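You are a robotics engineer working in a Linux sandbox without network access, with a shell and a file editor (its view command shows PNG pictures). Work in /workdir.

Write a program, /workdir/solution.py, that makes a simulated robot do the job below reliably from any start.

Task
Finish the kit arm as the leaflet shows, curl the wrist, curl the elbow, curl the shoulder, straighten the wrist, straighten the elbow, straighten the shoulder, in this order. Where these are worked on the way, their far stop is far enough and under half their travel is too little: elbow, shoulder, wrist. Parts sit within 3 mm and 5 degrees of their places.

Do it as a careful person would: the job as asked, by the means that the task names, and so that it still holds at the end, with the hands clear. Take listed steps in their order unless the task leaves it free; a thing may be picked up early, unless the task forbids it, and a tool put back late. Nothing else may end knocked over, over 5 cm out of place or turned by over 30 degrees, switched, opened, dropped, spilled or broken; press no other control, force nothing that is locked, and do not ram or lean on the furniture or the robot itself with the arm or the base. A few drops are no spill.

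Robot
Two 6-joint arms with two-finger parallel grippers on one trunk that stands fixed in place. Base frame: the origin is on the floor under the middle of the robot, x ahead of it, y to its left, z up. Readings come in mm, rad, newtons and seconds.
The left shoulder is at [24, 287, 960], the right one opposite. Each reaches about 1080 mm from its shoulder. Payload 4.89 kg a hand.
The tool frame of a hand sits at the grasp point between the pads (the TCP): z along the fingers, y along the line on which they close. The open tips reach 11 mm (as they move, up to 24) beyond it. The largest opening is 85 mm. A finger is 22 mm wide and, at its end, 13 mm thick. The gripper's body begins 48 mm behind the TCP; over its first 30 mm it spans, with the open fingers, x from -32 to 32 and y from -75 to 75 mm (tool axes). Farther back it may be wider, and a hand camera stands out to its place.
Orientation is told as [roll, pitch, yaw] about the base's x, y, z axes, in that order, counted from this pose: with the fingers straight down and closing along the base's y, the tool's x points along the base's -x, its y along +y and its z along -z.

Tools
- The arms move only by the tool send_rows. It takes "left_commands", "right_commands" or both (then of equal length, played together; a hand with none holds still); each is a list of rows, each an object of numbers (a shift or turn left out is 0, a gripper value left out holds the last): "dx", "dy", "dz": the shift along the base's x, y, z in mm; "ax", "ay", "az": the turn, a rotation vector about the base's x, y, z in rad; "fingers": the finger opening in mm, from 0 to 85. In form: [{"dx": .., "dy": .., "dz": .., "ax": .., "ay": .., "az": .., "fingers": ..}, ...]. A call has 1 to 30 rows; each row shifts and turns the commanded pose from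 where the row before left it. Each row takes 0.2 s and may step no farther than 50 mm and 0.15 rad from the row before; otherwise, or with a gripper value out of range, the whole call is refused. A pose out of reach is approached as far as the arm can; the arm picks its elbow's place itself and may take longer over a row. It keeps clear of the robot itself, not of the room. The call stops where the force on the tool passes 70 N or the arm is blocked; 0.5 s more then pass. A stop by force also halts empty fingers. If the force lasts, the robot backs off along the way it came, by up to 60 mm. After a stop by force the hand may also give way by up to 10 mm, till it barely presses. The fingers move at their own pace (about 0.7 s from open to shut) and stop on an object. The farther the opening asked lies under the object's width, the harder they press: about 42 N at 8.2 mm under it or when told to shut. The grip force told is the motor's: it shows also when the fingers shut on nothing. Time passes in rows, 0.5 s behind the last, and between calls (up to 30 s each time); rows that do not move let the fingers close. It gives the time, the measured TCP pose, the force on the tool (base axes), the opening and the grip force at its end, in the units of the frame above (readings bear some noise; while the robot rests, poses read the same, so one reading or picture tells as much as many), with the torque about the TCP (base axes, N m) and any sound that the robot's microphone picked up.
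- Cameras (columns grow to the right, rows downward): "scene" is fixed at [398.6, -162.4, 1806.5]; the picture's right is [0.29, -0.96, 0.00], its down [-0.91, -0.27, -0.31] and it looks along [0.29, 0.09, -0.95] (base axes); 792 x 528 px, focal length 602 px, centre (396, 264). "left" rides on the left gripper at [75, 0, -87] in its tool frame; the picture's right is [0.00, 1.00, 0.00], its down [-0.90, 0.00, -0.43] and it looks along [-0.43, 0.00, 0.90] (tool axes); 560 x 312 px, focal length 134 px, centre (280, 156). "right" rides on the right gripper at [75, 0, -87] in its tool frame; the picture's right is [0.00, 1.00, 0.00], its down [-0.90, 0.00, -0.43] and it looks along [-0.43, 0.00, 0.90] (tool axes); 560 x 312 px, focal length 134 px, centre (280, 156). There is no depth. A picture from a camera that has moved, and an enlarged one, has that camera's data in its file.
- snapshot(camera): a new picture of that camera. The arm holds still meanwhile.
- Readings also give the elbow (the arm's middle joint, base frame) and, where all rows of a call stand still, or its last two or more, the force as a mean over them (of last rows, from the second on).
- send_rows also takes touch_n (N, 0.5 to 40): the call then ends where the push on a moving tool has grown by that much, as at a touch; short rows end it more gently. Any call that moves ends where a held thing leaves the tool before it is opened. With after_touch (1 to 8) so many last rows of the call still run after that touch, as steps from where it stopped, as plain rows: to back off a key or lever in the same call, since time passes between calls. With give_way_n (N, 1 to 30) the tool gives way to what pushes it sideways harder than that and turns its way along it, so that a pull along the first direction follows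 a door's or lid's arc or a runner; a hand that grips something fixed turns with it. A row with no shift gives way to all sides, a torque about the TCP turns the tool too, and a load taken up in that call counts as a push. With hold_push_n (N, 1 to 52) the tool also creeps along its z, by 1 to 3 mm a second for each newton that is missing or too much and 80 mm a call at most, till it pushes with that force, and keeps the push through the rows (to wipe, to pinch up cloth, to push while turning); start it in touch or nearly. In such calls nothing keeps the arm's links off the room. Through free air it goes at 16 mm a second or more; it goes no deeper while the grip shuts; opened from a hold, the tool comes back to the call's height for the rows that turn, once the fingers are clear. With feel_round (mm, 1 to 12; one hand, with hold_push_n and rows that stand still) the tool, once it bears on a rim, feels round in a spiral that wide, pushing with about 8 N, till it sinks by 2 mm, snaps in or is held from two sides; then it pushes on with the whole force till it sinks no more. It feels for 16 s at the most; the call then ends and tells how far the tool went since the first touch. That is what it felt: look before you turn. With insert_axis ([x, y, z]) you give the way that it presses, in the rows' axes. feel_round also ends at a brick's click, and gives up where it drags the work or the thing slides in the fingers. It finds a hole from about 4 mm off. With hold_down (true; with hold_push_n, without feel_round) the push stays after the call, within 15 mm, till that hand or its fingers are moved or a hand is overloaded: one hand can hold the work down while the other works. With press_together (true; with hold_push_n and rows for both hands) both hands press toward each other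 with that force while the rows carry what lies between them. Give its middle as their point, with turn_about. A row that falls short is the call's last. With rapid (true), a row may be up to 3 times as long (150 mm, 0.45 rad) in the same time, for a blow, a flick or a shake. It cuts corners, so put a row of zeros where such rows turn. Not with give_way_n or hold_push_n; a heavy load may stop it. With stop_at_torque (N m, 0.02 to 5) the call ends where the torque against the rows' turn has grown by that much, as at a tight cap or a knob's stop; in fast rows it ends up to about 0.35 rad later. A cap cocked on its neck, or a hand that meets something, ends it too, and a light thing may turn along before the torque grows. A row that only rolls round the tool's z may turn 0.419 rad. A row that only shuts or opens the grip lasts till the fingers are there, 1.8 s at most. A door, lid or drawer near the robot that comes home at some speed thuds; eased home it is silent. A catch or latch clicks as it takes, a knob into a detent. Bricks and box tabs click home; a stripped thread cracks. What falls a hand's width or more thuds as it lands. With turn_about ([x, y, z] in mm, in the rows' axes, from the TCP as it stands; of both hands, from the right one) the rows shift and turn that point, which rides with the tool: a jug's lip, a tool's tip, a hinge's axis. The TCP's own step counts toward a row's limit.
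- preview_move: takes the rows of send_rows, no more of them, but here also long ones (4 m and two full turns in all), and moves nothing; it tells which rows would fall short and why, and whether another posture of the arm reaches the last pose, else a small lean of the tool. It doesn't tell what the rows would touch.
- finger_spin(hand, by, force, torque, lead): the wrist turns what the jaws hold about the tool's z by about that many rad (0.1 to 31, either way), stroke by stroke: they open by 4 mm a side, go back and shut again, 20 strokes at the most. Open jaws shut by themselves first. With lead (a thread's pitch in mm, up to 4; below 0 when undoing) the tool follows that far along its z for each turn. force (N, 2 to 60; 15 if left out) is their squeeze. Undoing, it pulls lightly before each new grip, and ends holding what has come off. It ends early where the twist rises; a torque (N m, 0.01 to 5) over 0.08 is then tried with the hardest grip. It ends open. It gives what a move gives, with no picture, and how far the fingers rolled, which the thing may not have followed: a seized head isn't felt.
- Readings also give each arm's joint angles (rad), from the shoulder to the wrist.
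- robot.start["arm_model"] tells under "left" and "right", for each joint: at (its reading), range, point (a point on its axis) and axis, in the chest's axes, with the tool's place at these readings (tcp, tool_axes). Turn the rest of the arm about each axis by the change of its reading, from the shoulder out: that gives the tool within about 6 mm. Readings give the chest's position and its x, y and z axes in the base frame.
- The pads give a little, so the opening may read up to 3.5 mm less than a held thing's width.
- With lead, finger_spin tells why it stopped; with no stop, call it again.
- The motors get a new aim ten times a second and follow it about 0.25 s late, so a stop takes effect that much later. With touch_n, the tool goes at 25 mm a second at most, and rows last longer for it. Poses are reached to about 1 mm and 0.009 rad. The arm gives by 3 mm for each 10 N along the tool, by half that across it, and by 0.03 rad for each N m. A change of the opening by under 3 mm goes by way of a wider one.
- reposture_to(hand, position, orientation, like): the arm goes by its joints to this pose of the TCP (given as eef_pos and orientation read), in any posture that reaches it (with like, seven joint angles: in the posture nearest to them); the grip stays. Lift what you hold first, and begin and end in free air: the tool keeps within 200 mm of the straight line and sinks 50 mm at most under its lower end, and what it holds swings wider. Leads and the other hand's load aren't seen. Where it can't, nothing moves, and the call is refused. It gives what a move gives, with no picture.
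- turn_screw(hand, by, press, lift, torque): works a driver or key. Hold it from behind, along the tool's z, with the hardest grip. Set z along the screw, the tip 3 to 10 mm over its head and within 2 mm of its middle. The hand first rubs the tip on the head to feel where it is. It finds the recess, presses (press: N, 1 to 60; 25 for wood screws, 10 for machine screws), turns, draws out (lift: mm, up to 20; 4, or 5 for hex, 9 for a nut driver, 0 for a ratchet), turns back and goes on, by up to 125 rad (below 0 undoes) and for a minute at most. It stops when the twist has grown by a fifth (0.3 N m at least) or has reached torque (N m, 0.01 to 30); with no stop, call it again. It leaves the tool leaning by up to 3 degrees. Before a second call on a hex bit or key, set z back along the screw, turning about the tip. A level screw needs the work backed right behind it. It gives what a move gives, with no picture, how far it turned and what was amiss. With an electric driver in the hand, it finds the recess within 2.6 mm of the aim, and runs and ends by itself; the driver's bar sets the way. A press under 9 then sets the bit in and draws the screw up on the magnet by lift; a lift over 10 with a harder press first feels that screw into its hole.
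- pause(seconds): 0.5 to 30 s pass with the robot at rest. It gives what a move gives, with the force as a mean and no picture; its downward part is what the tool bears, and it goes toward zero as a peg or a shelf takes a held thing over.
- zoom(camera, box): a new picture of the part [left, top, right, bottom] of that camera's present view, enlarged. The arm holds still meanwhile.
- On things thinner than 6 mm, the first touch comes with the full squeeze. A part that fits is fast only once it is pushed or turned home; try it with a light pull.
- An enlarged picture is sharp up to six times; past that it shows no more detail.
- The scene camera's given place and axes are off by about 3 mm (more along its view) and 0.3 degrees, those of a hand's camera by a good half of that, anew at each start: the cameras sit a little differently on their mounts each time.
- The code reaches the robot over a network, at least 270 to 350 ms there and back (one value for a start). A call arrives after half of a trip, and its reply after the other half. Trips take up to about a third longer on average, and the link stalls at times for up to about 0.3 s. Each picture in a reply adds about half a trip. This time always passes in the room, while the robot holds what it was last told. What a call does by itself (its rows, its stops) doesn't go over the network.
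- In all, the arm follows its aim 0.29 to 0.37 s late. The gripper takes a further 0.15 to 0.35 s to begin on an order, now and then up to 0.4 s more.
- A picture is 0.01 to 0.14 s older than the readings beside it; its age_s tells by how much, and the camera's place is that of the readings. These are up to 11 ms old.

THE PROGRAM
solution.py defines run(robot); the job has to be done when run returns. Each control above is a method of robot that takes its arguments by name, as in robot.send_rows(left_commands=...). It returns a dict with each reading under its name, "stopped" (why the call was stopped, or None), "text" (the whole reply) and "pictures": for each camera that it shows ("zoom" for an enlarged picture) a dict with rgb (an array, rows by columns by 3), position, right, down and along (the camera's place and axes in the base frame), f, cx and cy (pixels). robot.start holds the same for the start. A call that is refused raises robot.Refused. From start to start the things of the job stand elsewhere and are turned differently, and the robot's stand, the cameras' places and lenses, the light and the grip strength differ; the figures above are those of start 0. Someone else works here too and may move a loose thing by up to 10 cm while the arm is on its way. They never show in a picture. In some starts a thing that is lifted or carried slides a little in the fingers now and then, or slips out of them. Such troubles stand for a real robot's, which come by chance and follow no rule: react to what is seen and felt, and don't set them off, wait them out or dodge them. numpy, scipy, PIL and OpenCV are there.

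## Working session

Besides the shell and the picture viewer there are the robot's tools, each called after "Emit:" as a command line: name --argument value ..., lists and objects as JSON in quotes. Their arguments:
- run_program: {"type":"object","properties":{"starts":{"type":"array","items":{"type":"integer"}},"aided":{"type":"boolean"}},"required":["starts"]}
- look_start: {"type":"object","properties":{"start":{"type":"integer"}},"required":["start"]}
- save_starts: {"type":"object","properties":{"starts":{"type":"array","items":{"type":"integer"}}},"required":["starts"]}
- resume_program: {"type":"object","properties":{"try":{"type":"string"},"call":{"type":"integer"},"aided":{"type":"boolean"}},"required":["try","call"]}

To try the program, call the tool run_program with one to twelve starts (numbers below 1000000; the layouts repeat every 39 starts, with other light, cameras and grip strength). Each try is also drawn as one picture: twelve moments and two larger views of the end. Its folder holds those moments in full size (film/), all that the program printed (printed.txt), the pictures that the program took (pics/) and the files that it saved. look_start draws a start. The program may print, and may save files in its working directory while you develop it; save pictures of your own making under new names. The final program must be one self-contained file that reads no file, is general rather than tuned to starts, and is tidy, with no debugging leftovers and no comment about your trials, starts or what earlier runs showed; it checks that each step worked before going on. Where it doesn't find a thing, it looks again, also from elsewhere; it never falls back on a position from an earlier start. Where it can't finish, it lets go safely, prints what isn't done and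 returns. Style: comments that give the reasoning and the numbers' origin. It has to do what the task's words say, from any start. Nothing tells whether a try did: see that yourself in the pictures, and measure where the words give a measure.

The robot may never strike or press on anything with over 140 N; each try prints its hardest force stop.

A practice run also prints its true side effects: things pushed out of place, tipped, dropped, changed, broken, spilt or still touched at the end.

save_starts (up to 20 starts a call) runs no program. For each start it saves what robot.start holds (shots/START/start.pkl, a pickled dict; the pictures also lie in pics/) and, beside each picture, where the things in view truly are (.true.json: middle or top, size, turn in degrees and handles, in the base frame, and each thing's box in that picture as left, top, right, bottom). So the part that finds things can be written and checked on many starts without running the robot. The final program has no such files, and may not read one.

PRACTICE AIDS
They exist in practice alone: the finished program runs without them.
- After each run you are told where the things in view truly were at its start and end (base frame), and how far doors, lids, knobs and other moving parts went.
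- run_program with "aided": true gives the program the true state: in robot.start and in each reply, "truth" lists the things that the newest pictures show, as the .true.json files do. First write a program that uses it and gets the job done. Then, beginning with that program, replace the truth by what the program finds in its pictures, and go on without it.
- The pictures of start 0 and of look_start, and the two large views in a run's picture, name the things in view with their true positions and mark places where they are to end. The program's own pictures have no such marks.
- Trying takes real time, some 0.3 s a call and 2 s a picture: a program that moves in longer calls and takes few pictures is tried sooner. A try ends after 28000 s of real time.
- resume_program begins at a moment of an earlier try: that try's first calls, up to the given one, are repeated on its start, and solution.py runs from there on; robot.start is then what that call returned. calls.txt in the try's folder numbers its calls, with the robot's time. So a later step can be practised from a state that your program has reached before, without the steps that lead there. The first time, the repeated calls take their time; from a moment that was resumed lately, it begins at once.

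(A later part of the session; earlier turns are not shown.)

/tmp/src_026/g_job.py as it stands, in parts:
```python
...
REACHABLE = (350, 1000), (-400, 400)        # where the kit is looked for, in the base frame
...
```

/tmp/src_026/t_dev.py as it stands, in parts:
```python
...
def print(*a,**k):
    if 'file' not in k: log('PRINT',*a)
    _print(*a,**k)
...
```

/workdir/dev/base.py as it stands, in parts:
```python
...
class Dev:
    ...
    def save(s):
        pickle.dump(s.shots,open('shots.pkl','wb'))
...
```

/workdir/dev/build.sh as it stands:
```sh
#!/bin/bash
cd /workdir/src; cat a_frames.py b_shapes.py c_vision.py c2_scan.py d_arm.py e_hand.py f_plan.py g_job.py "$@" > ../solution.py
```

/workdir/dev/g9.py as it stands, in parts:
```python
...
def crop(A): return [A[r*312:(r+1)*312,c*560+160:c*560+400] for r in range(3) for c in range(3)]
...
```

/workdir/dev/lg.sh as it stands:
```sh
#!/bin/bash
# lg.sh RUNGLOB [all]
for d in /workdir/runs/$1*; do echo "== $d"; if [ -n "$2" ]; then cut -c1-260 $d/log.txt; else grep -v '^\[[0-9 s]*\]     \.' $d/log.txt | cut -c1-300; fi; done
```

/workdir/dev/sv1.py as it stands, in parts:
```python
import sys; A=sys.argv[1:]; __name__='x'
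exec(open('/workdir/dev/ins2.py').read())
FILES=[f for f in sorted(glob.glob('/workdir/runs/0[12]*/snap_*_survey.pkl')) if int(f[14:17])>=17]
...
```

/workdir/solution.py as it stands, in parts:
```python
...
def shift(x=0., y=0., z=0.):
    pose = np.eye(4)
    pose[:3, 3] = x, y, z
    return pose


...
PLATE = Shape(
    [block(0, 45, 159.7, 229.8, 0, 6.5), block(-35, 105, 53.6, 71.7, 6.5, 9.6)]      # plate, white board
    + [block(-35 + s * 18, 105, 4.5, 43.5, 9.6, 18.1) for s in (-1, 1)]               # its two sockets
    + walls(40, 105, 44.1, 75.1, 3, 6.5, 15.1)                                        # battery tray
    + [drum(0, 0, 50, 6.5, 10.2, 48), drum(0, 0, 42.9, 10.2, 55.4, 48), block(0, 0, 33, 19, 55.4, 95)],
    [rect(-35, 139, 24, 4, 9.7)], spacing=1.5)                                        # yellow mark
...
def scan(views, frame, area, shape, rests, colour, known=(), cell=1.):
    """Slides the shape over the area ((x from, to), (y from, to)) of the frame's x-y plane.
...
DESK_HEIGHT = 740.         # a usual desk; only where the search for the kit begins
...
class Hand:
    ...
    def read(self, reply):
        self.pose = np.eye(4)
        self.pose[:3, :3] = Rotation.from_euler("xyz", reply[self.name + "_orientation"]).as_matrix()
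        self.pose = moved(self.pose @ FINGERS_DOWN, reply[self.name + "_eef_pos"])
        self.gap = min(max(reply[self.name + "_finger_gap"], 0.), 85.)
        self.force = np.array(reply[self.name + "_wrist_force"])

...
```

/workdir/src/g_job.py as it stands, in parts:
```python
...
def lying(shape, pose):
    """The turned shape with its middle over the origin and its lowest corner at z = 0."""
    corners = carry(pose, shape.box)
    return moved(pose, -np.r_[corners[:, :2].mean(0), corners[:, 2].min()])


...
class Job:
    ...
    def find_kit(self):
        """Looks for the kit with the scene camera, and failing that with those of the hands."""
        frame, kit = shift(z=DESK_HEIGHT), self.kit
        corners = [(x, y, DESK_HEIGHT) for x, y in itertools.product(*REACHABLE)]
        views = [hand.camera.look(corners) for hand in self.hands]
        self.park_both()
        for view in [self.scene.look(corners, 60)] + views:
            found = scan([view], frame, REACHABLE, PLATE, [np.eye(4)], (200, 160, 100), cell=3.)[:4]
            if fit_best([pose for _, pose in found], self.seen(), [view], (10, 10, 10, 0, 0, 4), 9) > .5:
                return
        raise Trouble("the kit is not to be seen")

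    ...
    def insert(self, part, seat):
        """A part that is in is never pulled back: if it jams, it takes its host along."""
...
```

View /workdir/runs/027_start313/film.png

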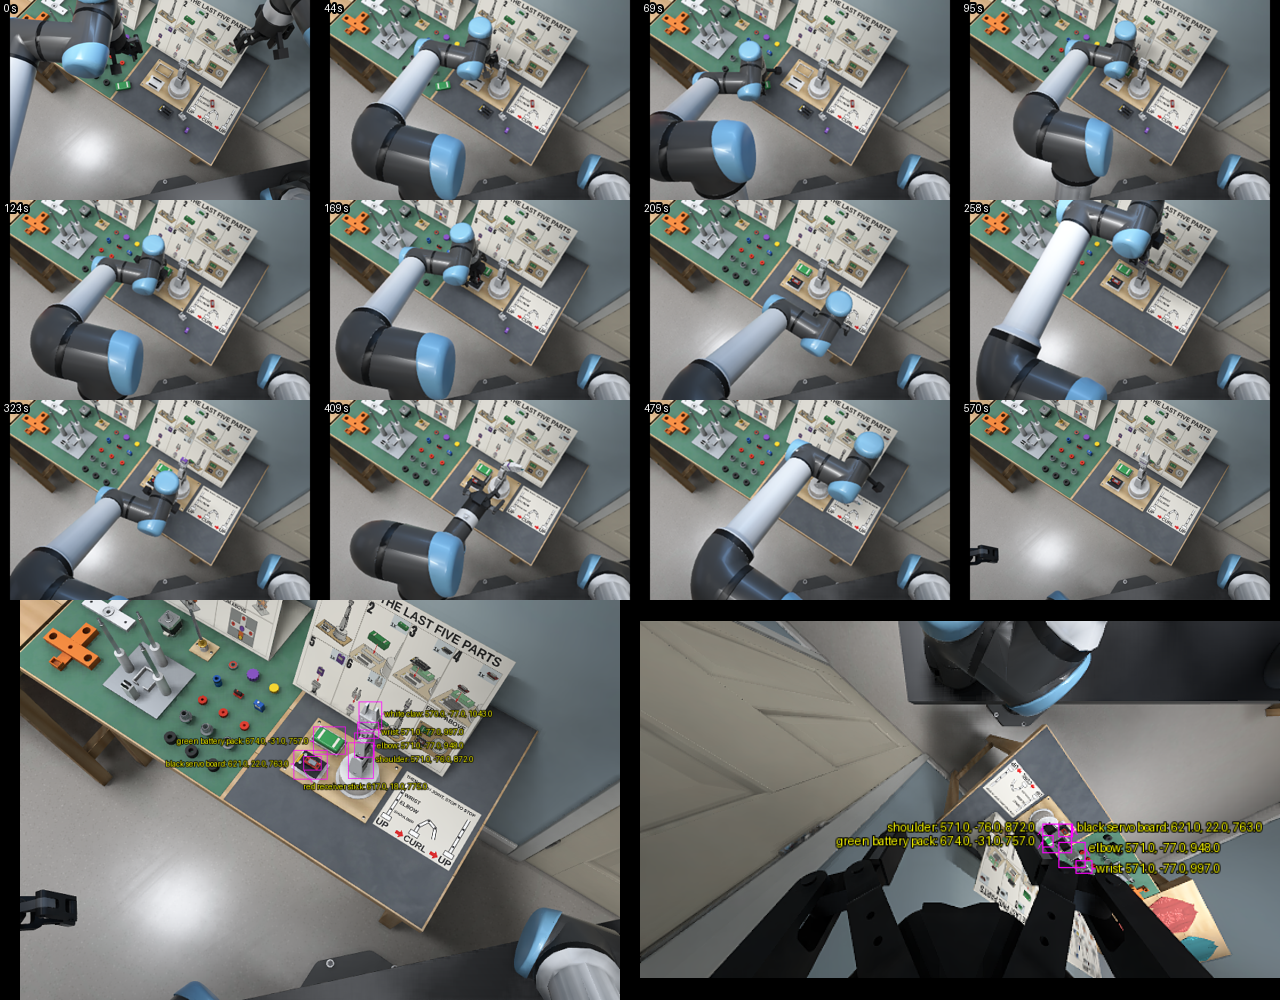

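```bash
cd /workdir; ls runs/002_start0/pics/*.png | wc -l; python3 -c "
from PIL import Image,ImageDraw
import glob
fs=sorted(glob.glob('runs/002_start0/pics/*.png'))[:48]
W=Image.new('RGB',(1600,6*135))
for k,f in enumerate(fs):
    i=Image.open(f).convert('RGB'); i.thumbnail((200,135)); ImageDraw.Draw(i).text((2,2),f.split('/')[-1],fill='yellow'); W.paste(i,(k%8*200,k//8*135))
W.save('/tmp/m.png')
"
```

```text
8
```

View /tmp/m.png

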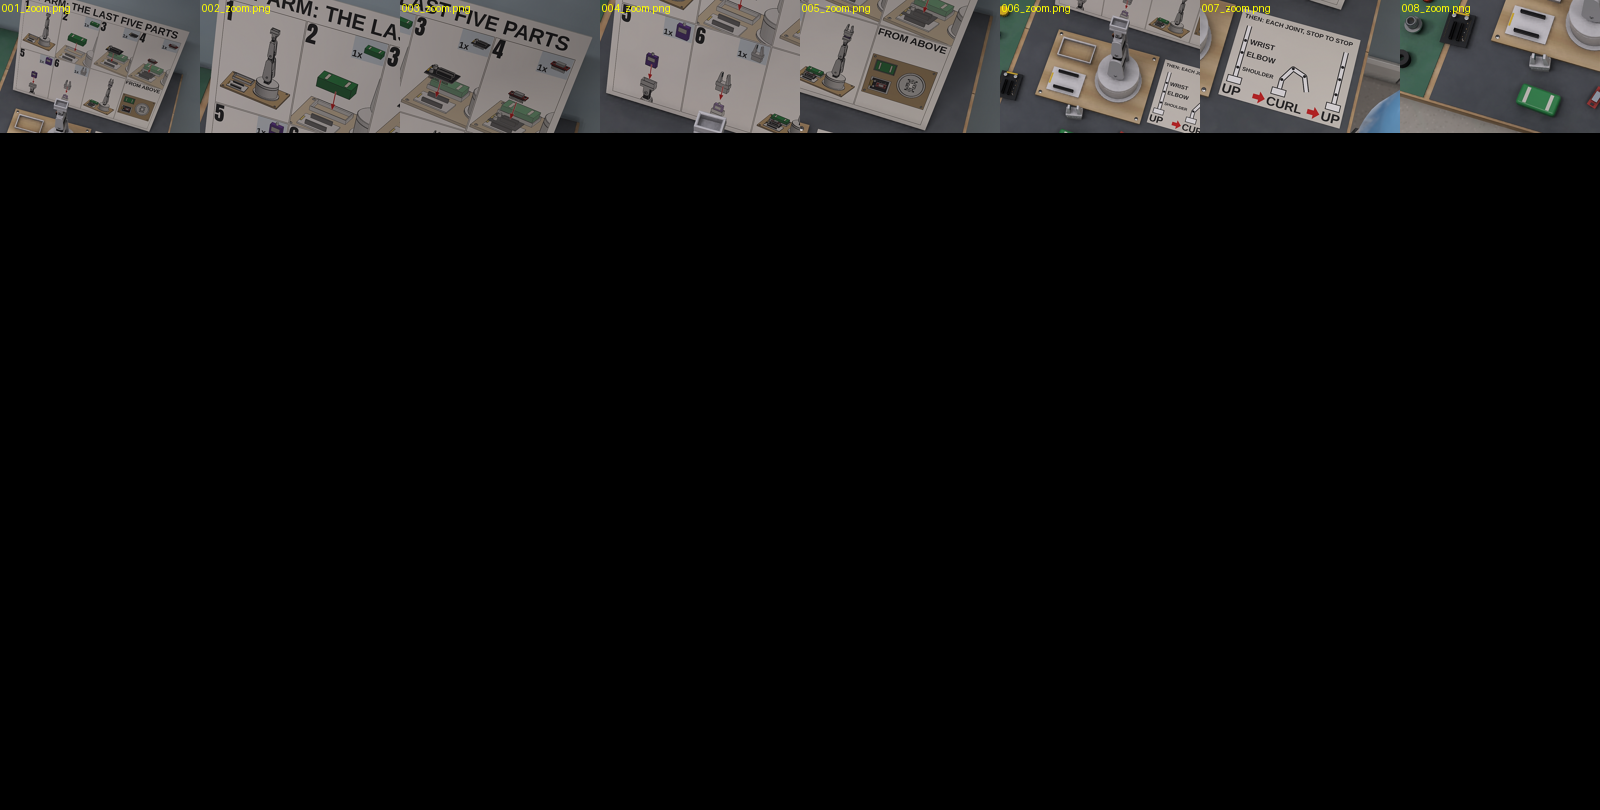

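```bash
cd /workdir; ls runs/027_start313/pics/*.png | tail -5; python3 -c "
from PIL import Image
import glob
a=Image.open('runs/002_start0/pics/005_zoom.png').convert('RGB')
fs=sorted(glob.glob('runs/027_start313/pics/*.png'))
print(a.size)
W=Image.new('RGB',(1400,960))
W.paste(a.crop((220,100,600,450)).resize((760,700),Image.LANCZOS),(0,0))
for k,f in enumerate([fs[-6],fs[-5],fs[-1]]):
    W.paste(Image.open(f).convert('RGB'),(800,k*316))
W.save('/tmp/m.png')
"
```

```text
runs/027_start313/pics/286_zoom.png
runs/027_start313/pics/287_zoom.png
runs/027_start313/pics/290_zoom.png
runs/027_start313/pics/291_zoom.png
runs/027_start313/pics/292_zoom.png
(792, 528)
```

View /tmp/m.png

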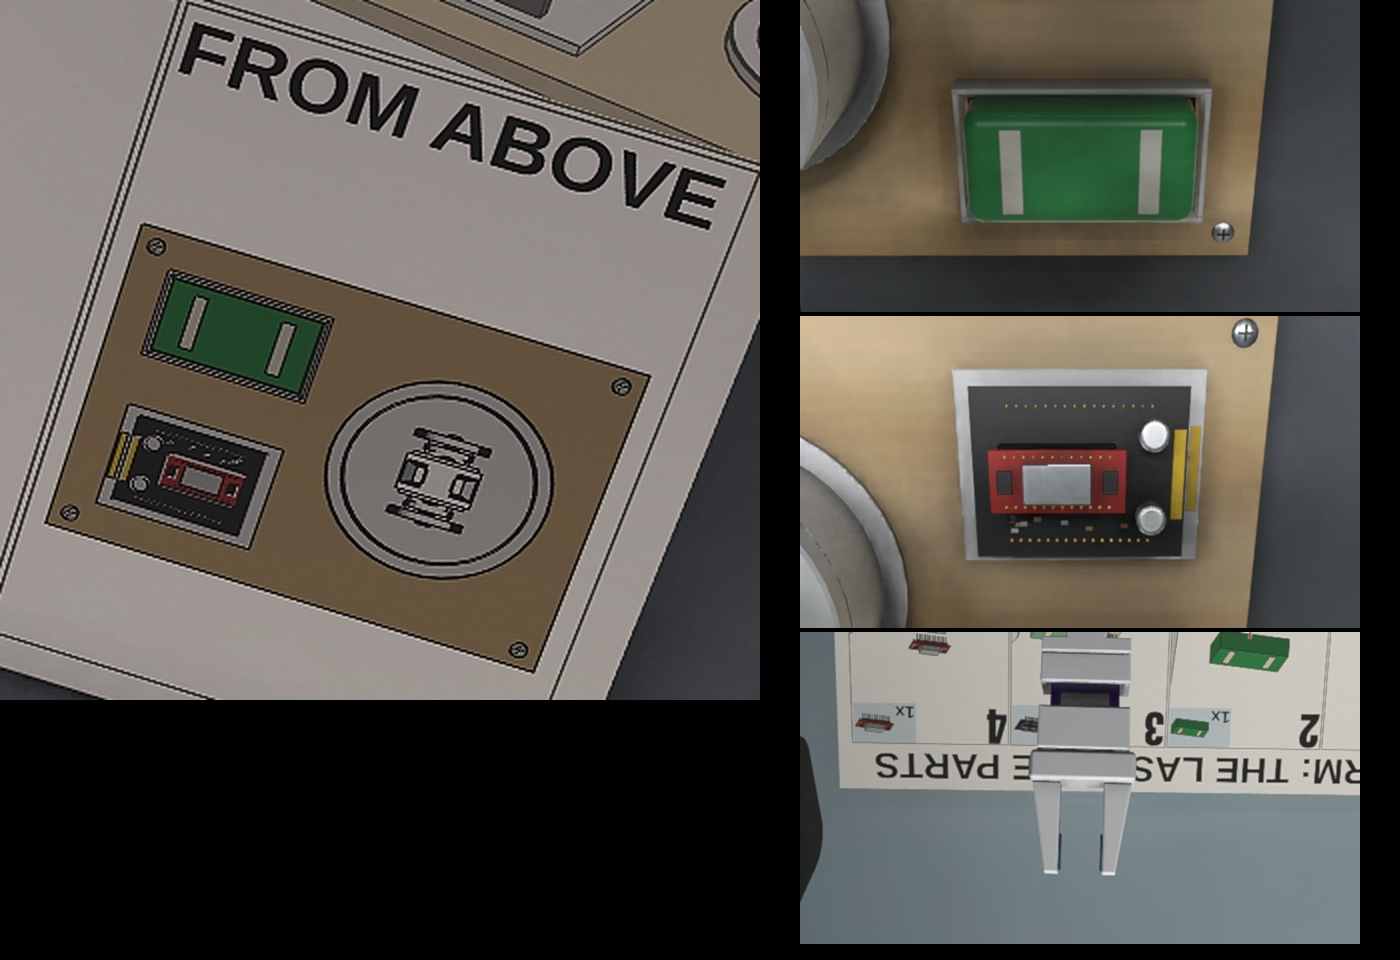

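```bash
cd /workdir; dev/lg.sh 027_start313 | grep -v 'search\|free_hand' | grep -n -i -B6 -A10 'does not go' | cut -c1-190 | head -40; echo; dev/lg.sh 027_start323 | grep -v 'search\|free_hand' | grep -i -B2 -A5 'left the tool' | cut -c1-170 | head -40
```

```text
29-[103 225s] check_seat claw servo left ->  True at 0.0 0.0 0.0 | 0.0 0.0 0.0 err [-0.2 -1.   0.7] yaw 0.1 tilt 0/0 ev 0.63 share 0.65 ov26-26 cpu 0
30-[103 225s] plan claw ->  claw left w19/31 t[0, 0] h12.0/0  cpu 1
31-[105 231s] confirm claw ->  True err [-0.6 -0.4 -0.1] yaw -0.4 tilt 0/0 share 0.53 ov27-27 cpu 1
32-[111 245s] pick_up claw ->  gap 19.2  cpu 0
33-[113 250s] measure_load claw ->  moved 0.6 0.1 -0.6 | 0.2 0.3 0.1 err [-0.7 -0.9 -0.8] yaw 0.3 tilt 0/0 angles -0.2/-0.0 -1.4/-0.0 -1.5/-0.0 kit 569.7 -77.8 742.2 | -0.0 -0.0 -44.9 share 
34-[127 271s] lower_in claw ->  False at 0.9 -0.1 4.9 | -0.2 0.1 -0.3 catches 3  cpu 0
35:[128 273s] PRINT the claw does not go in
36-[134 288s] set_down claw ->    cpu 1
37-[137 293s] measure_arm ->  angles -0.1/0.0 0.1/0.0 5.8/5.7 share 0.65 ov29-30 cpu 3
38-[137 293s]   bend plan wrist left w30 to 0 z=[ 0.87  0.   -0.5 ]
39-[143 311s] swing wrist ->  angles -0.1/0.0 0.1/0.0 0.0/0.0  cpu 1
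40-[146 313s] measure_arm ->  angles -0.1/0.0 0.0/0.0 -0.1/0.0 share 0.65 ov31-32 cpu 3
41-[146 313s] plan claw ->  claw left w19/31 t[0, 0] h12.0/0  cpu 1
42-[146 313s] plan claw ->  claw left w19/31 t[0, 0] h12.0/0  cpu 1
43-[148 323s] confirm claw ->  True err [-0.6 -0.3 -0.2] yaw -0.3 tilt 0/0 share 0.59 ov33-33 cpu 1
44-[153 336s] pick_up claw ->  gap 18.6  cpu 0
45-[155 341s] measure_load claw ->  moved 0.5 0.0 -0.9 | -0.0 0.5 0.2 err [-0.5 -0.9 -0.8] yaw 0.5 tilt 1/0 angles -0.6/0.0 0.2/0.0 1.0/0.0 kit 569.9 -77.7 742.2 | -0.0 -0.0 -44.9 share 0.58

[23 62s] confirm battery ->  True err [-1.5 -0.5  0.1] yaw 0.2 tilt 0/0 share 0.67 ov15-15 cpu 1
[28 75s] pick_up battery ->  gap 68.0  cpu 0
[29 78s] PRINT the left hand was stopped: stopped in row 8 (left hand): the held thing left the tool; the commanded pose is now the measured one
[35 86s] changed_areas ->  [[729.0, 61.0]] share 0.67 ov16-18 cpu 0
[39 97s] inspect battery ->  w 5.8 err [0.4 0.7 0.1] yaw -0.0 tilt 0/0 share 0.61 ov19-20 cpu 12
[39 97s] locate battery ->  err [0.4 0.7 0.1] yaw -0.0 tilt 0/0 share 0.61 ov16-20 cpu 14
[39 97s] plan battery ->  battery left w68/80 t[20, 20] h4.0/0  cpu 1
[41 116s] confirm battery ->  True err [-1.1 -0.   0.5] yaw -0.1 tilt 0/0 share 0.71 ov21-21 cpu 1
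--
[64 157s] confirm servo board ->  True err [ 0.2 -0.7  0.1] yaw 0.3 tilt 0/0 share 0.63 ov24-24 cpu 1
[71 173s] pick_up servo board ->  gap 46.2  cpu 0
[72 176s] set_down servo board -> FAIL Trouble('the left hand was stopped: stopped in row 13 (left hand): the held thing left the tool; the commanded pose is now the meas
[72 176s] PRINT the left hand was stopped: stopped in row 13 (left hand): the held thing left the tool; the commanded pose is now the measured one
[81 184s] changed_areas ->  [[926.0, 69.0], [716.0, 66.0]] share 0.63 ov25-30 cpu 0
[85 200s] inspect servo board ->  w 3.1 err [ 1.1  0.1 -0.4] yaw 0.3 tilt 14/15 share 0.44 ov31-32 cpu 18
[94 234s] inspect servo board ->  w 6.9 err [ 0.6 -1.  -0.2] yaw 0.2 tilt 15/15 share 0.45 ov33-34 cpu 19
[94 234s] locate servo board ->  err [ 0.6 -1.  -0.2] yaw 0.2 tilt 15/15 share 0.45 ov25-34 cpu 45
[94 234s] plan servo board ->  servo board left w46/58 t[14, 20] h4.0/0 REGRIP  cpu 1
```

```bash
cd /workdir; rm -rf /tmp/src_027; cp -r src /tmp/src_027; dev/build.sh; wc -l solution.py; awk '{ if (length($0)>m) m=length($0) } END {print "longest line", m}' solution.py; python3 - <<'EOF'
import ast,collections,re,tokenize
src=open('/workdir/solution.py').read()
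tree=ast.parse(src)
loads=collections.Counter()
for n in ast.walk(tree):
    if isinstance(n,ast.Name) and isinstance(n.ctx,ast.Load): loads[n.id]+=1
    if isinstance(n,ast.Attribute) and isinstance(n.ctx,ast.Load): loads[n.attr]+=1
defs=set()
for n in ast.walk(tree):
    if isinstance(n,(ast.FunctionDef,ast.ClassDef)): defs.add(n.name)
    if isinstance(n,ast.Name) and isinstance(n.ctx,ast.Store): defs.add(n.id)
    if isinstance(n,ast.Attribute) and isinstance(n.ctx,ast.Store): defs.add(n.attr)
    if isinstance(n,ast.alias): defs.add(n.asname or n.name)
print('never read:',sorted(d for d in defs if not loads[d]))
for f in ast.walk(tree):
    if isinstance(f,ast.FunctionDef):
        used={n.id for n in ast.walk(f) if isinstance(n,ast.Name) and isinstance(n.ctx,ast.Load)}
        un=[a.arg for a in f.args.args if a.arg not in used and a.arg!='self']
        st={n.id for n in ast.walk(f) if isinstance(n,ast.Name) and isinstance(n.ctx,ast.Store)}-used-{'_'}
        if un or st: print(f.name,un,st)
EOF
grep -n -i -w 'truth\|open\|pickle\|trial\|trials\|runs\|earlier\|practice\|debug\|starts\|layout\|layouts\|imwrite\|save' solution.py | cut -c1-170; grep -n 'print(' solution.py | cut -c1-140
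```

```text
1811 solution.py
longest line 125
never read: ['_']
find_kit [] {'kit'}
496:    Returns 9 layers: how clearly an edge runs in each of 8 directions (below 0: it runs across),
560:            spots, runs = outline(shape, pose, eye)
562:            spots, runs = spots[some] / cell - centre, runs[some]
567:            edges = windows[runs, rows[:count], columns[:count]]
570:            lengthwise = (runs - np.bincount(runs).argmax() + 1) % 8 < 3
607:    """How far the finger tips stand beyond the TCP: they swing on 57.5 mm links, 11 mm when open."""
614:    This is the posture that the robot starts in and keeps: elbow up, wrist ahead of the forearm.
929:    hands holds (cost, hand). The fingers open by slack mm more than the part's width.
1009:            free = np.ones(len(poses), bool)                 # whether the open hand can come and go here
1029:    lies 17 degrees off the tool's axis, where the open fingers hide nothing of what is around it.
1525:        """Brings the open hand before the grip of the next move, and returns the plan for that move."""
1458:                print(trouble)
1681:                        print(trouble)
1735:                print(trouble)
1772:                print(trouble)
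1810:            print(f"stopped: {trouble}")
1811:    print("not done: " + ", ".join(job.left_to_do()) if job.left_to_do() else "done")
```

```bash
cd /workdir; python3 - <<'EOF'
import sys
sys.path.insert(0,'/workdir/dev'); from edit import *
sub(G,'''        frame, kit = shift(z=DESK_HEIGHT), self.kit
        corners =''','''        corners =''')
sub(G,'''            found = scan([view], frame, REACHABLE, PLATE,''','''            found = scan([view], shift(z=DESK_HEIGHT), REACHABLE, PLATE,''')
EOF
grep -n "def find_kit" -A11 src/g_job.py; dev/build.sh; python3 -c "
import importlib.util
s=importlib.util.spec_from_file_location('s','/workdir/solution.py'); m=importlib.util.module_from_spec(s); s.loader.exec_module(m); print(m.run)"; awk 'length($0)>125' solution.py; tail -12 solution.py; md5sum solution.py; cp solution.py /tmp/final_a.py; rm -rf __pycache__
```

```text
198:    def find_kit(self):
199-        """Looks for the kit with the scene camera, and failing that with those of the hands."""
200-        corners = [(x, y, DESK_HEIGHT) for x, y in itertools.product(*REACHABLE)]
201-        views = [hand.camera.look(corners) for hand in self.hands]
202-        self.park_both()
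203-        for view in [self.scene.look(corners, 60)] + views:
204-            found = scan([view], shift(z=DESK_HEIGHT), REACHABLE, PLATE, [np.eye(4)], (200, 160, 100), cell=3.)[:4]
205-            if fit_best([pose for _, pose in found], self.seen(), [view], (10, 10, 10, 0, 0, 4), 9) > .5:
206-                return
207-        raise Trouble("the kit is not to be seen")
208-
209-    def survey(self):
<function run at 0x7f3259982a20>
        return ([f"fit the {part.name}" for part in self.parts if not self.is_home(part)]
                + [name for name, _, _ in self.moves[self.moves_made:]])


def run(robot):
    job = Job(robot)
    for step in job.work, job.free_hand, lambda: job.travel(job.hand.park, 85):
        try:
            step()
        except Exception as trouble:                 # whatever it was, the hand still has to let go and draw back
            print(f"stopped: {trouble}")
    print("not done: " + ", ".join(job.left_to_do()) if job.left_to_do() else "done")
dface74b092a2200d0ed37b334747927  solution.py
```

Emit:
run_program --starts '[29,30,31,32,33,34,35,36,37,38]' --aided false

```text
start 29: the program ran to its end; ended at 503 s after 243 calls; force stops 0; side effects: none; picture: runs/028_start29/film.png
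truly, at the start (base frame, mm): green battery pack middle [689.0, 403.0, 751.0], turned -108.0 degrees; black servo board middle [798.0, 291.0, 751.0], turned -106.0 degrees; red receiver stick middle [588.0, 10.0, 751.0], turned 96.0 degrees; purple claw servo middle [403.0, 153.0, 758.0], turned 176.0 degrees; white claw middle [507.0, -27.0, 769.0], turned 46.0 degrees; wrist middle [642.0, 136.0, 997.0], turned to 0.0 degrees (shut 0.0, open 50.0); elbow middle [642.0, 136.0, 948.0], turned to 0.0 degrees (shut 0.0, open 80.0); shoulder middle [642.0, 136.0, 872.0], turned to 0.0 degrees (shut 0.0, open 30.0); black bump stop middle [738.0, 451.0, 750.0], turned -135.0 degrees; flanged rod bearing middle [781.0, 409.0, 760.0], turned -135.0 degrees; black bump stop middle [782.0, 495.0, 750.0], turned -135.0 degrees
truly, at the end (base frame, mm): green battery pack middle [745.0, 182.0, 757.0], turned -134.0 degrees; black servo board middle [692.0, 235.0, 763.0], turned -135.0 degrees; red receiver stick middle [688.0, 231.0, 774.0], turned 45.0 degrees; purple claw servo middle [642.0, 135.0, 1015.0], turned -134.0 degrees; white claw middle [641.0, 135.0, 1043.0], turned 45.0 degrees; wrist middle [642.0, 135.0, 997.0], turned to 1.1 degrees (shut 0.0, open 50.0); elbow middle [642.0, 136.0, 948.0], turned to 0.1 degrees (shut 0.0, open 80.0); shoulder middle [642.0, 136.0, 872.0], turned to 0.0 degrees (shut 0.0, open 30.0); door middle [228.0, -793.0, 999.0], turned to 0.0 degrees (shut 0.0, open 100.0)
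truly, parts that move: wrist turns from 0 (shut) to 50 (open) degrees: 0 at the start, 0 to 50 on the way, 1.1 at the end; elbow turns from 0 (shut) to 80 (open) degrees: 0 at the start, 0 to 80 on the way, 0.1 at the end; shoulder turns from 0 (shut) to 30 (open) degrees: 0 at the start, 0 to 30 on the way, 0 at the end; door turns from 0 (shut) to 100 (open) degrees: 0 at the start, 0 to 0 on the way, 0 at the end
done

start 30: the program ran to its end; ended at 554 s after 257 calls; force stops 0; side effects: none; picture: runs/028_start30/film.png
truly, at the start (base frame, mm): green battery pack middle [513.0, 3.0, 751.0], turned 180.0 degrees; black servo board middle [507.0, 176.0, 751.0], turned -120.0 degrees; red receiver stick middle [604.0, -118.0, 751.0], turned 2.0 degrees; purple claw servo middle [569.0, -79.0, 758.0], turned 9.0 degrees; white claw middle [548.0, -154.0, 768.0], turned 7.0 degrees; wrist middle [658.0, 0.0, 997.0], turned to 0.0 degrees (shut 0.0, open 50.0); elbow middle [658.0, 0.0, 948.0], turned to 0.0 degrees (shut 0.0, open 80.0); shoulder middle [658.0, 0.0, 872.0], turned to 0.0 degrees (shut 0.0, open 30.0); flanged rod bearing middle [563.0, 291.0, 760.0], turned -90.0 degrees; flanged rod bearing middle [563.0, 353.0, 760.0], turned -90.0 degrees; black bump stop middle [503.0, 291.0, 750.0], turned -90.0 degrees; red thumb nut middle [623.0, 291.0, 748.0], turned 90.0 degrees; blue micro servo middle [683.0, 291.0, 758.0], turned -90.0 degrees; black bump stop middle [503.0, 353.0, 750.0], turned -90.0 degrees; red thumb nut middle [623.0, 353.0, 748.0], turned 90.0 degrees; flanged rod bearing middle [563.0, 415.0, 760.0], turned -90.0 degrees
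truly, at the end (base frame, mm): green battery pack middle [698.0, 105.0, 757.0], turned -90.0 degrees; black servo board middle [623.0, 105.0, 763.0], turned -90.0 degrees; red receiver stick middle [623.0, 99.0, 774.0], turned -90.0 degrees; purple claw servo middle [658.0, -1.0, 1015.0], turned -90.0 degrees; white claw middle [658.0, -1.0, 1043.0], turned -90.0 degrees; wrist middle [658.0, 0.0, 997.0], turned to 0.9 degrees (shut 0.0, open 50.0); elbow middle [658.0, 0.0, 948.0], turned to 0.0 degrees (shut 0.0, open 80.0); shoulder middle [658.0, 0.0, 872.0], turned to -0.0 degrees (shut 0.0, open 30.0)
truly, parts that move: wrist turns from 0 (shut) to 50 (open) degrees: 0 at the start, 0 to 50 on the way, 0.9 at the end; elbow turns from 0 (shut) to 80 (open) degrees: 0 at the start, 0 to 80 on the way, 0 at the end; shoulder turns from 0 (shut) to 30 (open) degrees: 0 at the start, 0 to 30 on the way, -0 at the end
done

start 31: the program ran to its end; ended at 785 s after 322 calls; force stops 0; side effects: none; picture: runs/028_start31/film.png
truly, at the start (base frame, mm): green battery pack middle [700.0, -123.0, 751.0], turned -37.0 degrees; black servo board middle [719.0, 165.0, 751.0], turned 112.0 degrees; red receiver stick middle [748.0, -26.0, 750.0], turned 117.0 degrees; purple claw servo middle [703.0, -24.0, 758.0], turned 179.0 degrees; white claw middle [714.0, 33.0, 768.0], turned 114.0 degrees; wrist middle [858.0, 100.0, 997.0], turned to 0.0 degrees (shut 0.0, open 50.0); elbow middle [858.0, 100.0, 948.0], turned to 0.0 degrees (shut 0.0, open 80.0); shoulder middle [858.0, 100.0, 872.0], turned to 0.0 degrees (shut 0.0, open 30.0)
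truly, at the end (base frame, mm): green battery pack middle [898.0, 205.0, 757.0], turned -89.0 degrees; black servo board middle [823.0, 205.0, 763.0], turned -90.0 degrees; red receiver stick middle [823.0, 199.0, 774.0], turned 90.0 degrees; purple claw servo middle [858.0, 99.0, 1015.0], turned -90.0 degrees; white claw middle [858.0, 98.0, 1043.0], turned 90.0 degrees; wrist middle [858.0, 100.0, 997.0], turned to 1.3 degrees (shut 0.0, open 50.0); elbow middle [858.0, 100.0, 948.0], turned to 0.1 degrees (shut 0.0, open 80.0); shoulder middle [858.0, 100.0, 872.0], turned to 0.0 degrees (shut 0.0, open 30.0)
truly, parts that move: wrist turns from 0 (shut) to 50 (open) degrees: 0 at the start, 0 to 50 on the way, 1.3 at the end; elbow turns from 0 (shut) to 80 (open) degrees: 0 at the start, 0 to 80 on the way, 0.1 at the end; shoulder turns from 0 (shut) to 30 (open) degrees: 0 at the start, 0 to 30 on the way, 0 at the end
the battery did not come up
the left hand was stopped: stopped in row 13 (left hand): the held thing left the tool; the commanded pose is now the measured one
done

start 32: the program ran to its end; ended at 554 s after 253 calls; force stops 0; side effects: none; picture: runs/028_start32/film.png
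truly, at the start (base frame, mm): green battery pack middle [552.0, 20.0, 751.0], turned -137.0 degrees; black servo board middle [657.0, 133.0, 751.0], turned 44.0 degrees; red receiver stick middle [547.0, -174.0, 751.0], turned -65.0 degrees; purple claw servo middle [588.0, -151.0, 759.0], turned 50.0 degrees; white claw middle [456.0, -68.0, 768.0], turned 147.0 degrees; wrist middle [677.0, -41.0, 997.0], turned to 0.0 degrees (shut 0.0, open 50.0); elbow middle [677.0, -41.0, 948.0], turned to 0.0 degrees (shut 0.0, open 80.0); shoulder middle [677.0, -41.0, 872.0], turned to 0.0 degrees (shut 0.0, open 30.0)
truly, at the end (base frame, mm): green battery pack middle [780.0, 5.0, 757.0], turned 46.0 degrees; black servo board middle [727.0, 58.0, 763.0], turned -135.0 degrees; red receiver stick middle [723.0, 54.0, 774.0], turned -135.0 degrees; purple claw servo middle [677.0, -42.0, 1015.0], turned 45.0 degrees; white claw middle [677.0, -42.0, 1043.0], turned -135.0 degrees; wrist middle [677.0, -41.0, 997.0], turned to 0.8 degrees (shut 0.0, open 50.0); elbow middle [677.0, -41.0, 948.0], turned to 0.1 degrees (shut 0.0, open 80.0); shoulder middle [677.0, -41.0, 872.0], turned to 0.0 degrees (shut 0.0, open 30.0)
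truly, parts that move: wrist turns from 0 (shut) to 50 (open) degrees: 0 at the start, 0 to 50 on the way, 0.8 at the end; elbow turns from 0 (shut) to 80 (open) degrees: 0 at the start, 0 to 80 on the way, 0.1 at the end; shoulder turns from 0 (shut) to 30 (open) degrees: 0 at the start, 0 to 30 on the way, 0 at the end
the claw does not go in
done

start 33: the program ran to its end; ended at 820 s after 333 calls; force stops 0; side effects: none; picture: runs/028_start33/film.png
truly, at the start (base frame, mm): green battery pack middle [509.0, -56.0, 751.0], turned -99.0 degrees; black servo board middle [577.0, 218.0, 751.0], turned 94.0 degrees; red receiver stick middle [509.0, -151.0, 750.0], turned -23.0 degrees; purple claw servo middle [554.0, -255.0, 758.0], turned -10.0 degrees; white claw middle [501.0, -224.0, 768.0], turned -155.0 degrees; wrist middle [658.0, 0.0, 997.0], turned to 0.0 degrees (shut 0.0, open 50.0); elbow middle [658.0, 0.0, 948.0], turned to 0.0 degrees (shut 0.0, open 80.0); shoulder middle [658.0, 0.0, 872.0], turned to 0.0 degrees (shut 0.0, open 30.0); flanged rod bearing middle [563.0, 291.0, 760.0], turned -90.0 degrees; black bump stop middle [503.0, 291.0, 750.0], turned -90.0 degrees; red thumb nut middle [623.0, 291.0, 748.0], turned 90.0 degrees; flanged rod bearing middle [563.0, 353.0, 760.0], turned -90.0 degrees; blue micro servo middle [683.0, 291.0, 758.0], turned -90.0 degrees; black bump stop middle [503.0, 353.0, 750.0], turned -90.0 degrees
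truly, at the end (base frame, mm): green battery pack middle [698.0, 105.0, 757.0], turned 90.0 degrees; black servo board middle [623.0, 105.0, 763.0], turned -90.0 degrees; red receiver stick middle [623.0, 99.0, 775.0], turned -90.0 degrees; purple claw servo middle [658.0, -1.0, 1015.0], turned -90.0 degrees; white claw middle [658.0, -1.0, 1043.0], turned 90.0 degrees; wrist middle [658.0, 0.0, 997.0], turned to 0.8 degrees (shut 0.0, open 50.0); elbow middle [658.0, 0.0, 948.0], turned to 0.1 degrees (shut 0.0, open 80.0); shoulder middle [658.0, 0.0, 872.0], turned to 0.0 degrees (shut 0.0, open 30.0)
truly, parts that move: wrist turns from 0 (shut) to 50 (open) degrees: 0 at the start, 0 to 50 on the way, 0.8 at the end; elbow turns from 0 (shut) to 80 (open) degrees: 0 at the start, 0 to 80 on the way, 0.1 at the end; shoulder turns from 0 (shut) to 30 (open) degrees: 0 at the start, 0 to 30 on the way, 0 at the end
the left hand was stopped: stopped in row 11 (left hand): the held thing left the tool; the commanded pose is now the measured one
the servo board did not come up
the left hand was stopped: stopped in row 15 (left hand): the held thing left the tool; the commanded pose is now the measured one
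done

start 34: the program ran to its end; ended at 618 s after 268 calls; force stops 0; side effects: none; picture: runs/028_start34/film.png
truly, at the start (base frame, mm): green battery pack middle [469.0, 55.0, 751.0], turned 150.0 degrees; black servo board middle [497.0, 195.0, 751.0], turned -102.0 degrees; red receiver stick middle [475.0, 116.0, 750.0], turned 166.0 degrees; purple claw servo middle [429.0, -191.0, 758.0], turned 88.0 degrees; white claw middle [463.0, -30.0, 768.0], turned 157.0 degrees; wrist middle [608.0, 50.0, 997.0], turned to 0.0 degrees (shut 0.0, open 50.0); elbow middle [608.0, 50.0, 948.0], turned to 0.0 degrees (shut 0.0, open 80.0); shoulder middle [608.0, 50.0, 872.0], turned to 0.0 degrees (shut 0.0, open 30.0)
truly, at the end (base frame, mm): green battery pack middle [649.0, 156.0, 757.0], turned 90.0 degrees; black servo board middle [573.0, 155.0, 763.0], turned -90.0 degrees; red receiver stick middle [573.0, 149.0, 775.0], turned 90.0 degrees; purple claw servo middle [608.0, 49.0, 1015.0], turned -90.0 degrees; white claw middle [608.0, 49.0, 1043.0], turned 90.0 degrees; wrist middle [608.0, 50.0, 997.0], turned to 1.0 degrees (shut 0.0, open 50.0); elbow middle [608.0, 50.0, 948.0], turned to 0.1 degrees (shut 0.0, open 80.0); shoulder middle [608.0, 50.0, 872.0], turned to 0.0 degrees (shut 0.0, open 30.0)
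truly, parts that move: wrist turns from 0 (shut) to 50 (open) degrees: 0 at the start, 0 to 50 on the way, 1 at the end; elbow turns from 0 (shut) to 80 (open) degrees: 0 at the start, 0 to 80 on the way, 0.1 at the end; shoulder turns from 0 (shut) to 30 (open) degrees: 0 at the start, 0 to 30 on the way, 0 at the end
the battery did not come up
the left hand was stopped: stopped in row 1 (left hand): the held thing left the tool; the commanded pose is now the measured one
done

start 35: the program ran to its end; ended at 484 s after 217 calls; force stops 0; side effects: none; picture: runs/028_start35/film.png
truly, at the start (base frame, mm): green battery pack middle [539.0, -163.0, 752.0], turned -15.0 degrees; black servo board middle [464.0, -10.0, 751.0], turned 71.0 degrees; red receiver stick middle [497.0, 154.0, 750.0], turned -120.0 degrees; purple claw servo middle [454.0, -75.0, 758.0], turned 61.0 degrees; white claw middle [624.0, -162.0, 769.0], turned 3.0 degrees; wrist middle [608.0, -50.0, 997.0], turned to 0.0 degrees (shut 0.0, open 50.0); elbow middle [608.0, -50.0, 948.0], turned to 0.0 degrees (shut 0.0, open 80.0); shoulder middle [608.0, -50.0, 872.0], turned to 0.0 degrees (shut 0.0, open 30.0)
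truly, at the end (base frame, mm): green battery pack middle [647.0, 56.0, 757.0], turned -90.0 degrees; black servo board middle [573.0, 55.0, 763.0], turned -90.0 degrees; red receiver stick middle [573.0, 49.0, 774.0], turned -90.0 degrees; purple claw servo middle [608.0, -50.0, 1015.0], turned 90.0 degrees; white claw middle [608.0, -51.0, 1043.0], turned 90.0 degrees; wrist middle [608.0, -50.0, 997.0], turned to 0.9 degrees (shut 0.0, open 50.0); elbow middle [608.0, -50.0, 948.0], turned to 0.1 degrees (shut 0.0, open 80.0); shoulder middle [608.0, -50.0, 872.0], turned to 0.0 degrees (shut 0.0, open 30.0)
truly, parts that move: wrist turns from 0 (shut) to 50 (open) degrees: 0 at the start, 0 to 50 on the way, 0.9 at the end; elbow turns from 0 (shut) to 80 (open) degrees: 0 at the start, 0 to 80 on the way, 0.1 at the end; shoulder turns from 0 (shut) to 30 (open) degrees: 0 at the start, 0 to 30 on the way, 0 at the end
done

start 36: the program ran to its end; ended at 536 s after 244 calls; force stops 0; side effects: none; picture: runs/028_start36/film.png
truly, at the start (base frame, mm): green battery pack middle [683.0, 198.0, 751.0], turned -152.0 degrees; black servo board middle [448.0, 6.0, 751.0], turned 74.0 degrees; red receiver stick middle [539.0, 119.0, 750.0], turned -23.0 degrees; purple claw servo middle [355.0, -104.0, 758.0], turned -58.0 degrees; white claw middle [427.0, -67.0, 768.0], turned -60.0 degrees; wrist middle [607.0, -41.0, 997.0], turned to 0.0 degrees (shut 0.0, open 50.0); elbow middle [607.0, -41.0, 948.0], turned to 0.0 degrees (shut 0.0, open 80.0); shoulder middle [607.0, -41.0, 872.0], turned to 0.0 degrees (shut 0.0, open 30.0); kit arm leaflet middle [734.0, -227.0, 875.0], turned -136.0 degrees
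truly, at the end (base frame, mm): green battery pack middle [709.0, 5.0, 757.0], turned 45.0 degrees; black servo board middle [656.0, 58.0, 763.0], turned -135.0 degrees; red receiver stick middle [652.0, 54.0, 775.0], turned -135.0 degrees; purple claw servo middle [606.0, -42.0, 1015.0], turned 45.0 degrees; white claw middle [606.0, -42.0, 1043.0], turned -135.0 degrees; wrist middle [606.0, -42.0, 997.0], turned to 0.9 degrees (shut 0.0, open 50.0); elbow middle [607.0, -41.0, 948.0], turned to 0.2 degrees (shut 0.0, open 80.0); shoulder middle [607.0, -41.0, 872.0], turned to 0.0 degrees (shut 0.0, open 30.0)
truly, parts that move: wrist turns from 0 (shut) to 50 (open) degrees: 0 at the start, 0 to 50 on the way, 0.9 at the end; elbow turns from 0 (shut) to 80 (open) degrees: 0 at the start, 0 to 80 on the way, 0.2 at the end; shoulder turns from 0 (shut) to 30 (open) degrees: 0 at the start, 0 to 30 on the way, 0 at the end
the left hand was stopped: stopped in row 10 (left hand): the force on the tool changed by as much as was asked; the commanded pose now lies on the row's line, as far along as the tool got
done

start 37: the program ran to its end; ended at 552 s after 240 calls; force stops 0; side effects: none; picture: runs/028_start37/film.png
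truly, at the start (base frame, mm): green battery pack middle [662.0, -133.0, 751.0], turned -112.0 degrees; black servo board middle [874.0, 61.0, 751.0], turned -124.0 degrees; red receiver stick middle [745.0, -24.0, 750.0], turned -166.0 degrees; purple claw servo middle [595.0, -210.0, 758.0], turned -4.0 degrees; white claw middle [686.0, -50.0, 768.0], turned 62.0 degrees; wrist middle [819.0, -183.0, 997.0], turned to 0.0 degrees (shut 0.0, open 50.0); elbow middle [819.0, -183.0, 948.0], turned to 0.0 degrees (shut 0.0, open 80.0); shoulder middle [819.0, -183.0, 872.0], turned to 0.0 degrees (shut 0.0, open 30.0)
truly, at the end (base frame, mm): green battery pack middle [922.0, -137.0, 757.0], turned 45.0 degrees; black servo board middle [868.0, -84.0, 763.0], turned -135.0 degrees; red receiver stick middle [864.0, -88.0, 774.0], turned -135.0 degrees; purple claw servo middle [818.0, -183.0, 1015.0], turned -135.0 degrees; white claw middle [818.0, -183.0, 1043.0], turned -135.0 degrees; wrist middle [819.0, -183.0, 997.0], turned to 0.8 degrees (shut 0.0, open 50.0); elbow middle [819.0, -183.0, 948.0], turned to 0.1 degrees (shut 0.0, open 80.0); shoulder middle [819.0, -183.0, 872.0], turned to 0.0 degrees (shut 0.0, open 30.0)
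truly, parts that move: wrist turns from 0 (shut) to 50 (open) degrees: 0 at the start, 0 to 50 on the way, 0.8 at the end; elbow turns from 0 (shut) to 80 (open) degrees: 0 at the start, 0 to 80 on the way, 0.1 at the end; shoulder turns from 0 (shut) to 30 (open) degrees: 0 at the start, 0 to 30 on the way, 0 at the end
done

start 38: the program ran to its end; ended at 505 s after 224 calls; force stops 0; side effects: none; picture: runs/028_start38/film.png
truly, at the start (base frame, mm): green battery pack middle [450.0, -188.0, 752.0], turned 114.0 degrees; black servo board middle [641.0, 146.0, 751.0], turned 131.0 degrees; red receiver stick middle [383.0, -94.0, 750.0], turned -160.0 degrees; purple claw servo middle [454.0, -11.0, 758.0], turned -173.0 degrees; white claw middle [523.0, -6.0, 768.0], turned 126.0 degrees; wrist middle [607.0, -112.0, 997.0], turned to 0.0 degrees (shut 0.0, open 50.0); elbow middle [607.0, -112.0, 948.0], turned to 0.0 degrees (shut 0.0, open 80.0); shoulder middle [607.0, -112.0, 872.0], turned to 0.0 degrees (shut 0.0, open 30.0)
truly, at the end (base frame, mm): green battery pack middle [709.0, -66.0, 757.0], turned 45.0 degrees; black servo board middle [656.0, -13.0, 763.0], turned -135.0 degrees; red receiver stick middle [652.0, -17.0, 775.0], turned 45.0 degrees; purple claw servo middle [606.0, -112.0, 1015.0], turned -135.0 degrees; white claw middle [606.0, -113.0, 1043.0], turned -135.0 degrees; wrist middle [606.0, -112.0, 997.0], turned to 1.1 degrees (shut 0.0, open 50.0); elbow middle [607.0, -112.0, 948.0], turned to 0.1 degrees (shut 0.0, open 80.0); shoulder middle [607.0, -112.0, 872.0], turned to 0.0 degrees (shut 0.0, open 30.0)
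truly, parts that move: wrist turns from 0 (shut) to 50 (open) degrees: 0 at the start, 0 to 50 on the way, 1.1 at the end; elbow turns from 0 (shut) to 80 (open) degrees: 0 at the start, 0 to 80 on the way, 0.1 at the end; shoulder turns from 0 (shut) to 30 (open) degrees: 0 at the start, 0 to 30 on the way, 0 at the end
done
```

```bash
cd /workdir; python3 - <<'EOF'
import math
# start: shoulder xy, kit yaw, battery, board, receiver, servo, claw (x,y,z,turn)
R={29:((642,136),-45,(745,182,757,-134),(692,235,763,-135),(688,231,774,45),(642,135,1015,-134),(641,135,1043,45)),
30:((658,0),0,(698,105,757,-90),(623,105,763,-90),(623,99,774,-90),(658,-1,1015,-90),(658,-1,1043,-90)),
31:((858,100),0,(898,205,757,-89),(823,205,763,-90),(823,199,774,90),(858,99,1015,-90),(858,98,1043,90)),
32:((677,-41),-45,(780,5,757,46),(727,58,763,-135),(723,54,774,-135),(677,-42,1015,45),(677,-42,1043,-135)),
33:((658,0),0,(698,105,757,90),(623,105,763,-90),(623,99,775,-90),(658,-1,1015,-90),(658,-1,1043,90)),
34:((608,50),0,(649,156,757,90),(573,155,763,-90),(573,149,775,90),(608,49,1015,-90),(608,49,1043,90)),
35:((608,-50),0,(647,56,757,-90),(573,55,763,-90),(573,49,774,-90),(608,-50,1015,90),(608,-51,1043,90)),
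36:((607,-41),-45,(709,5,757,45),(656,58,763,-135),(652,54,775,-135),(606,-42,1015,45),(606,-42,1043,-135)),
37:((819,-183),-45,(922,-137,757,45),(868,-84,763,-135),(864,-88,774,-135),(818,-183,1015,-135),(818,-183,1043,-135)),
38:((607,-112),-45,(709,-66,757,45),(656,-13,763,-135),(652,-17,775,45),(606,-112,1015,-135),(606,-113,1043,-135))}
seats=[(40,105,757),(-35,105,763),(-35,99,774.5),(0,0,1015),(0,0,1043)]
for n,((x,y),a,*P) in R.items():
    c,s=math.cos(math.radians(a)),math.sin(math.radians(a))
    print(n,[ (round(math.dist((x+c*u-s*v,y+s*u+c*v,w),p[:3]),1), abs(((p[3]-a+90)+(180 if k==1 else 90))%(360 if k==1 else 180)-(180 if k==1 else 90))) for k,((u,v,w),p) in enumerate(zip(seats,P))])
EOF
ls runs/028_start36; head -c 600 runs/028_start36/calls.txt; ls runs/028_start36/pics/*.png | xargs -n1 basename | tr '\n' ' ' | sed 's/_zoom.png//g'
```

```text
29 [(0.5, 1), (0.5, 0), (0.9, 0), (1.0, 1), (1.4, 0)]
30 [(0.0, 0), (0.0, 0), (0.5, 0), (1.0, 0), (1.0, 0)]
31 [(0.0, 1), (0.0, 0), (0.5, 0), (1.0, 0), (2.0, 0)]
32 [(0.5, 1), (0.5, 0), (0.9, 0), (1.0, 0), (1.0, 0)]
33 [(0.0, 0), (0.0, 0), (0.5, 0), (1.0, 0), (1.0, 0)]
34 [(1.4, 0), (0.0, 0), (0.5, 0), (1.0, 0), (1.0, 0)]
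35 [(1.4, 0), (0.0, 0), (0.5, 0), (0.0, 0), (1.0, 0)]
36 [(0.5, 0), (0.5, 0), (0.6, 0), (1.4, 0), (1.4, 0)]
37 [(0.5, 0), (0.5, 0), (0.6, 0), (1.0, 0), (1.0, 0)]
38 [(0.5, 0), (0.5, 0), (0.6, 0), (1.0, 0), (1.4, 0)]
calls.txt
film
film.png
pics
printed.txt
solution.py
1 0.2 s zoom
2 0.7 s zoom
3 3.2 s send_rows
4 5.4 s send_rows
5 5.7 s zoom
6 11.1 s zoom
7 11.6 s zoom
8 12.1 s zoom
9 12.6 s zoom
10 13.1 s zoom
11 13.6 s zoom
12 14.1 s zoom
13 35.6 s send_rows
14 35.9 s zoom
15 36.4 s zoom
16 46.2 s send_rows
17 46.5 s zoom
18 47.0 s zoom
19 53.8 s send_rows
20 54.1 s zoom
21 54.7 s zoom
22 62.4 s send_rows
23 62.7 s zoom
24 66.9 s send_rows
25 70.0 s send_rows
26 74.0 s send_rows
27 74.4 s zoom
28 74.9 s zoom
29 75.4 s zoom
30 75.9 s zoom
31 76.4 s zoom
32 82.3 s send_rows
33 82.6 s zoom
34 86.2 s send_rows
35 86.5 s zoom
36 101.5 s send_rows
37 101.9 s zo000_left.png 000_right.png 000_scene.png 001 002 006 007 009 010 011 012 013 014 017 018 021 022 025 026 029 034 035 036 038 039 042 044 047 059 073 077 087 104 106 116 129 132 142 155 158 166 180 182 183 184 186 187 188 200 201 215 216 228 229 243 244 256 257 271 272 275 276 277 279 280 281 
```

```bash
cd /workdir; python3 -c "
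from PIL import Image,ImageDraw
W=Image.new('RGB',(1600,1000))
for k,n in enumerate(range(29,39)):
    i=Image.open(f'runs/028_start{n}/film.png').convert('RGB').crop((20,600,620,1000)).resize((400,267),Image.LANCZOS)
    ImageDraw.Draw(i).text((4,4),str(n),fill='red'); W.paste(i,(k%4*400,k//4*270))
W.crop((0,0,1600,810)).save('/tmp/m.png')
"
```

```text
(no output)
```

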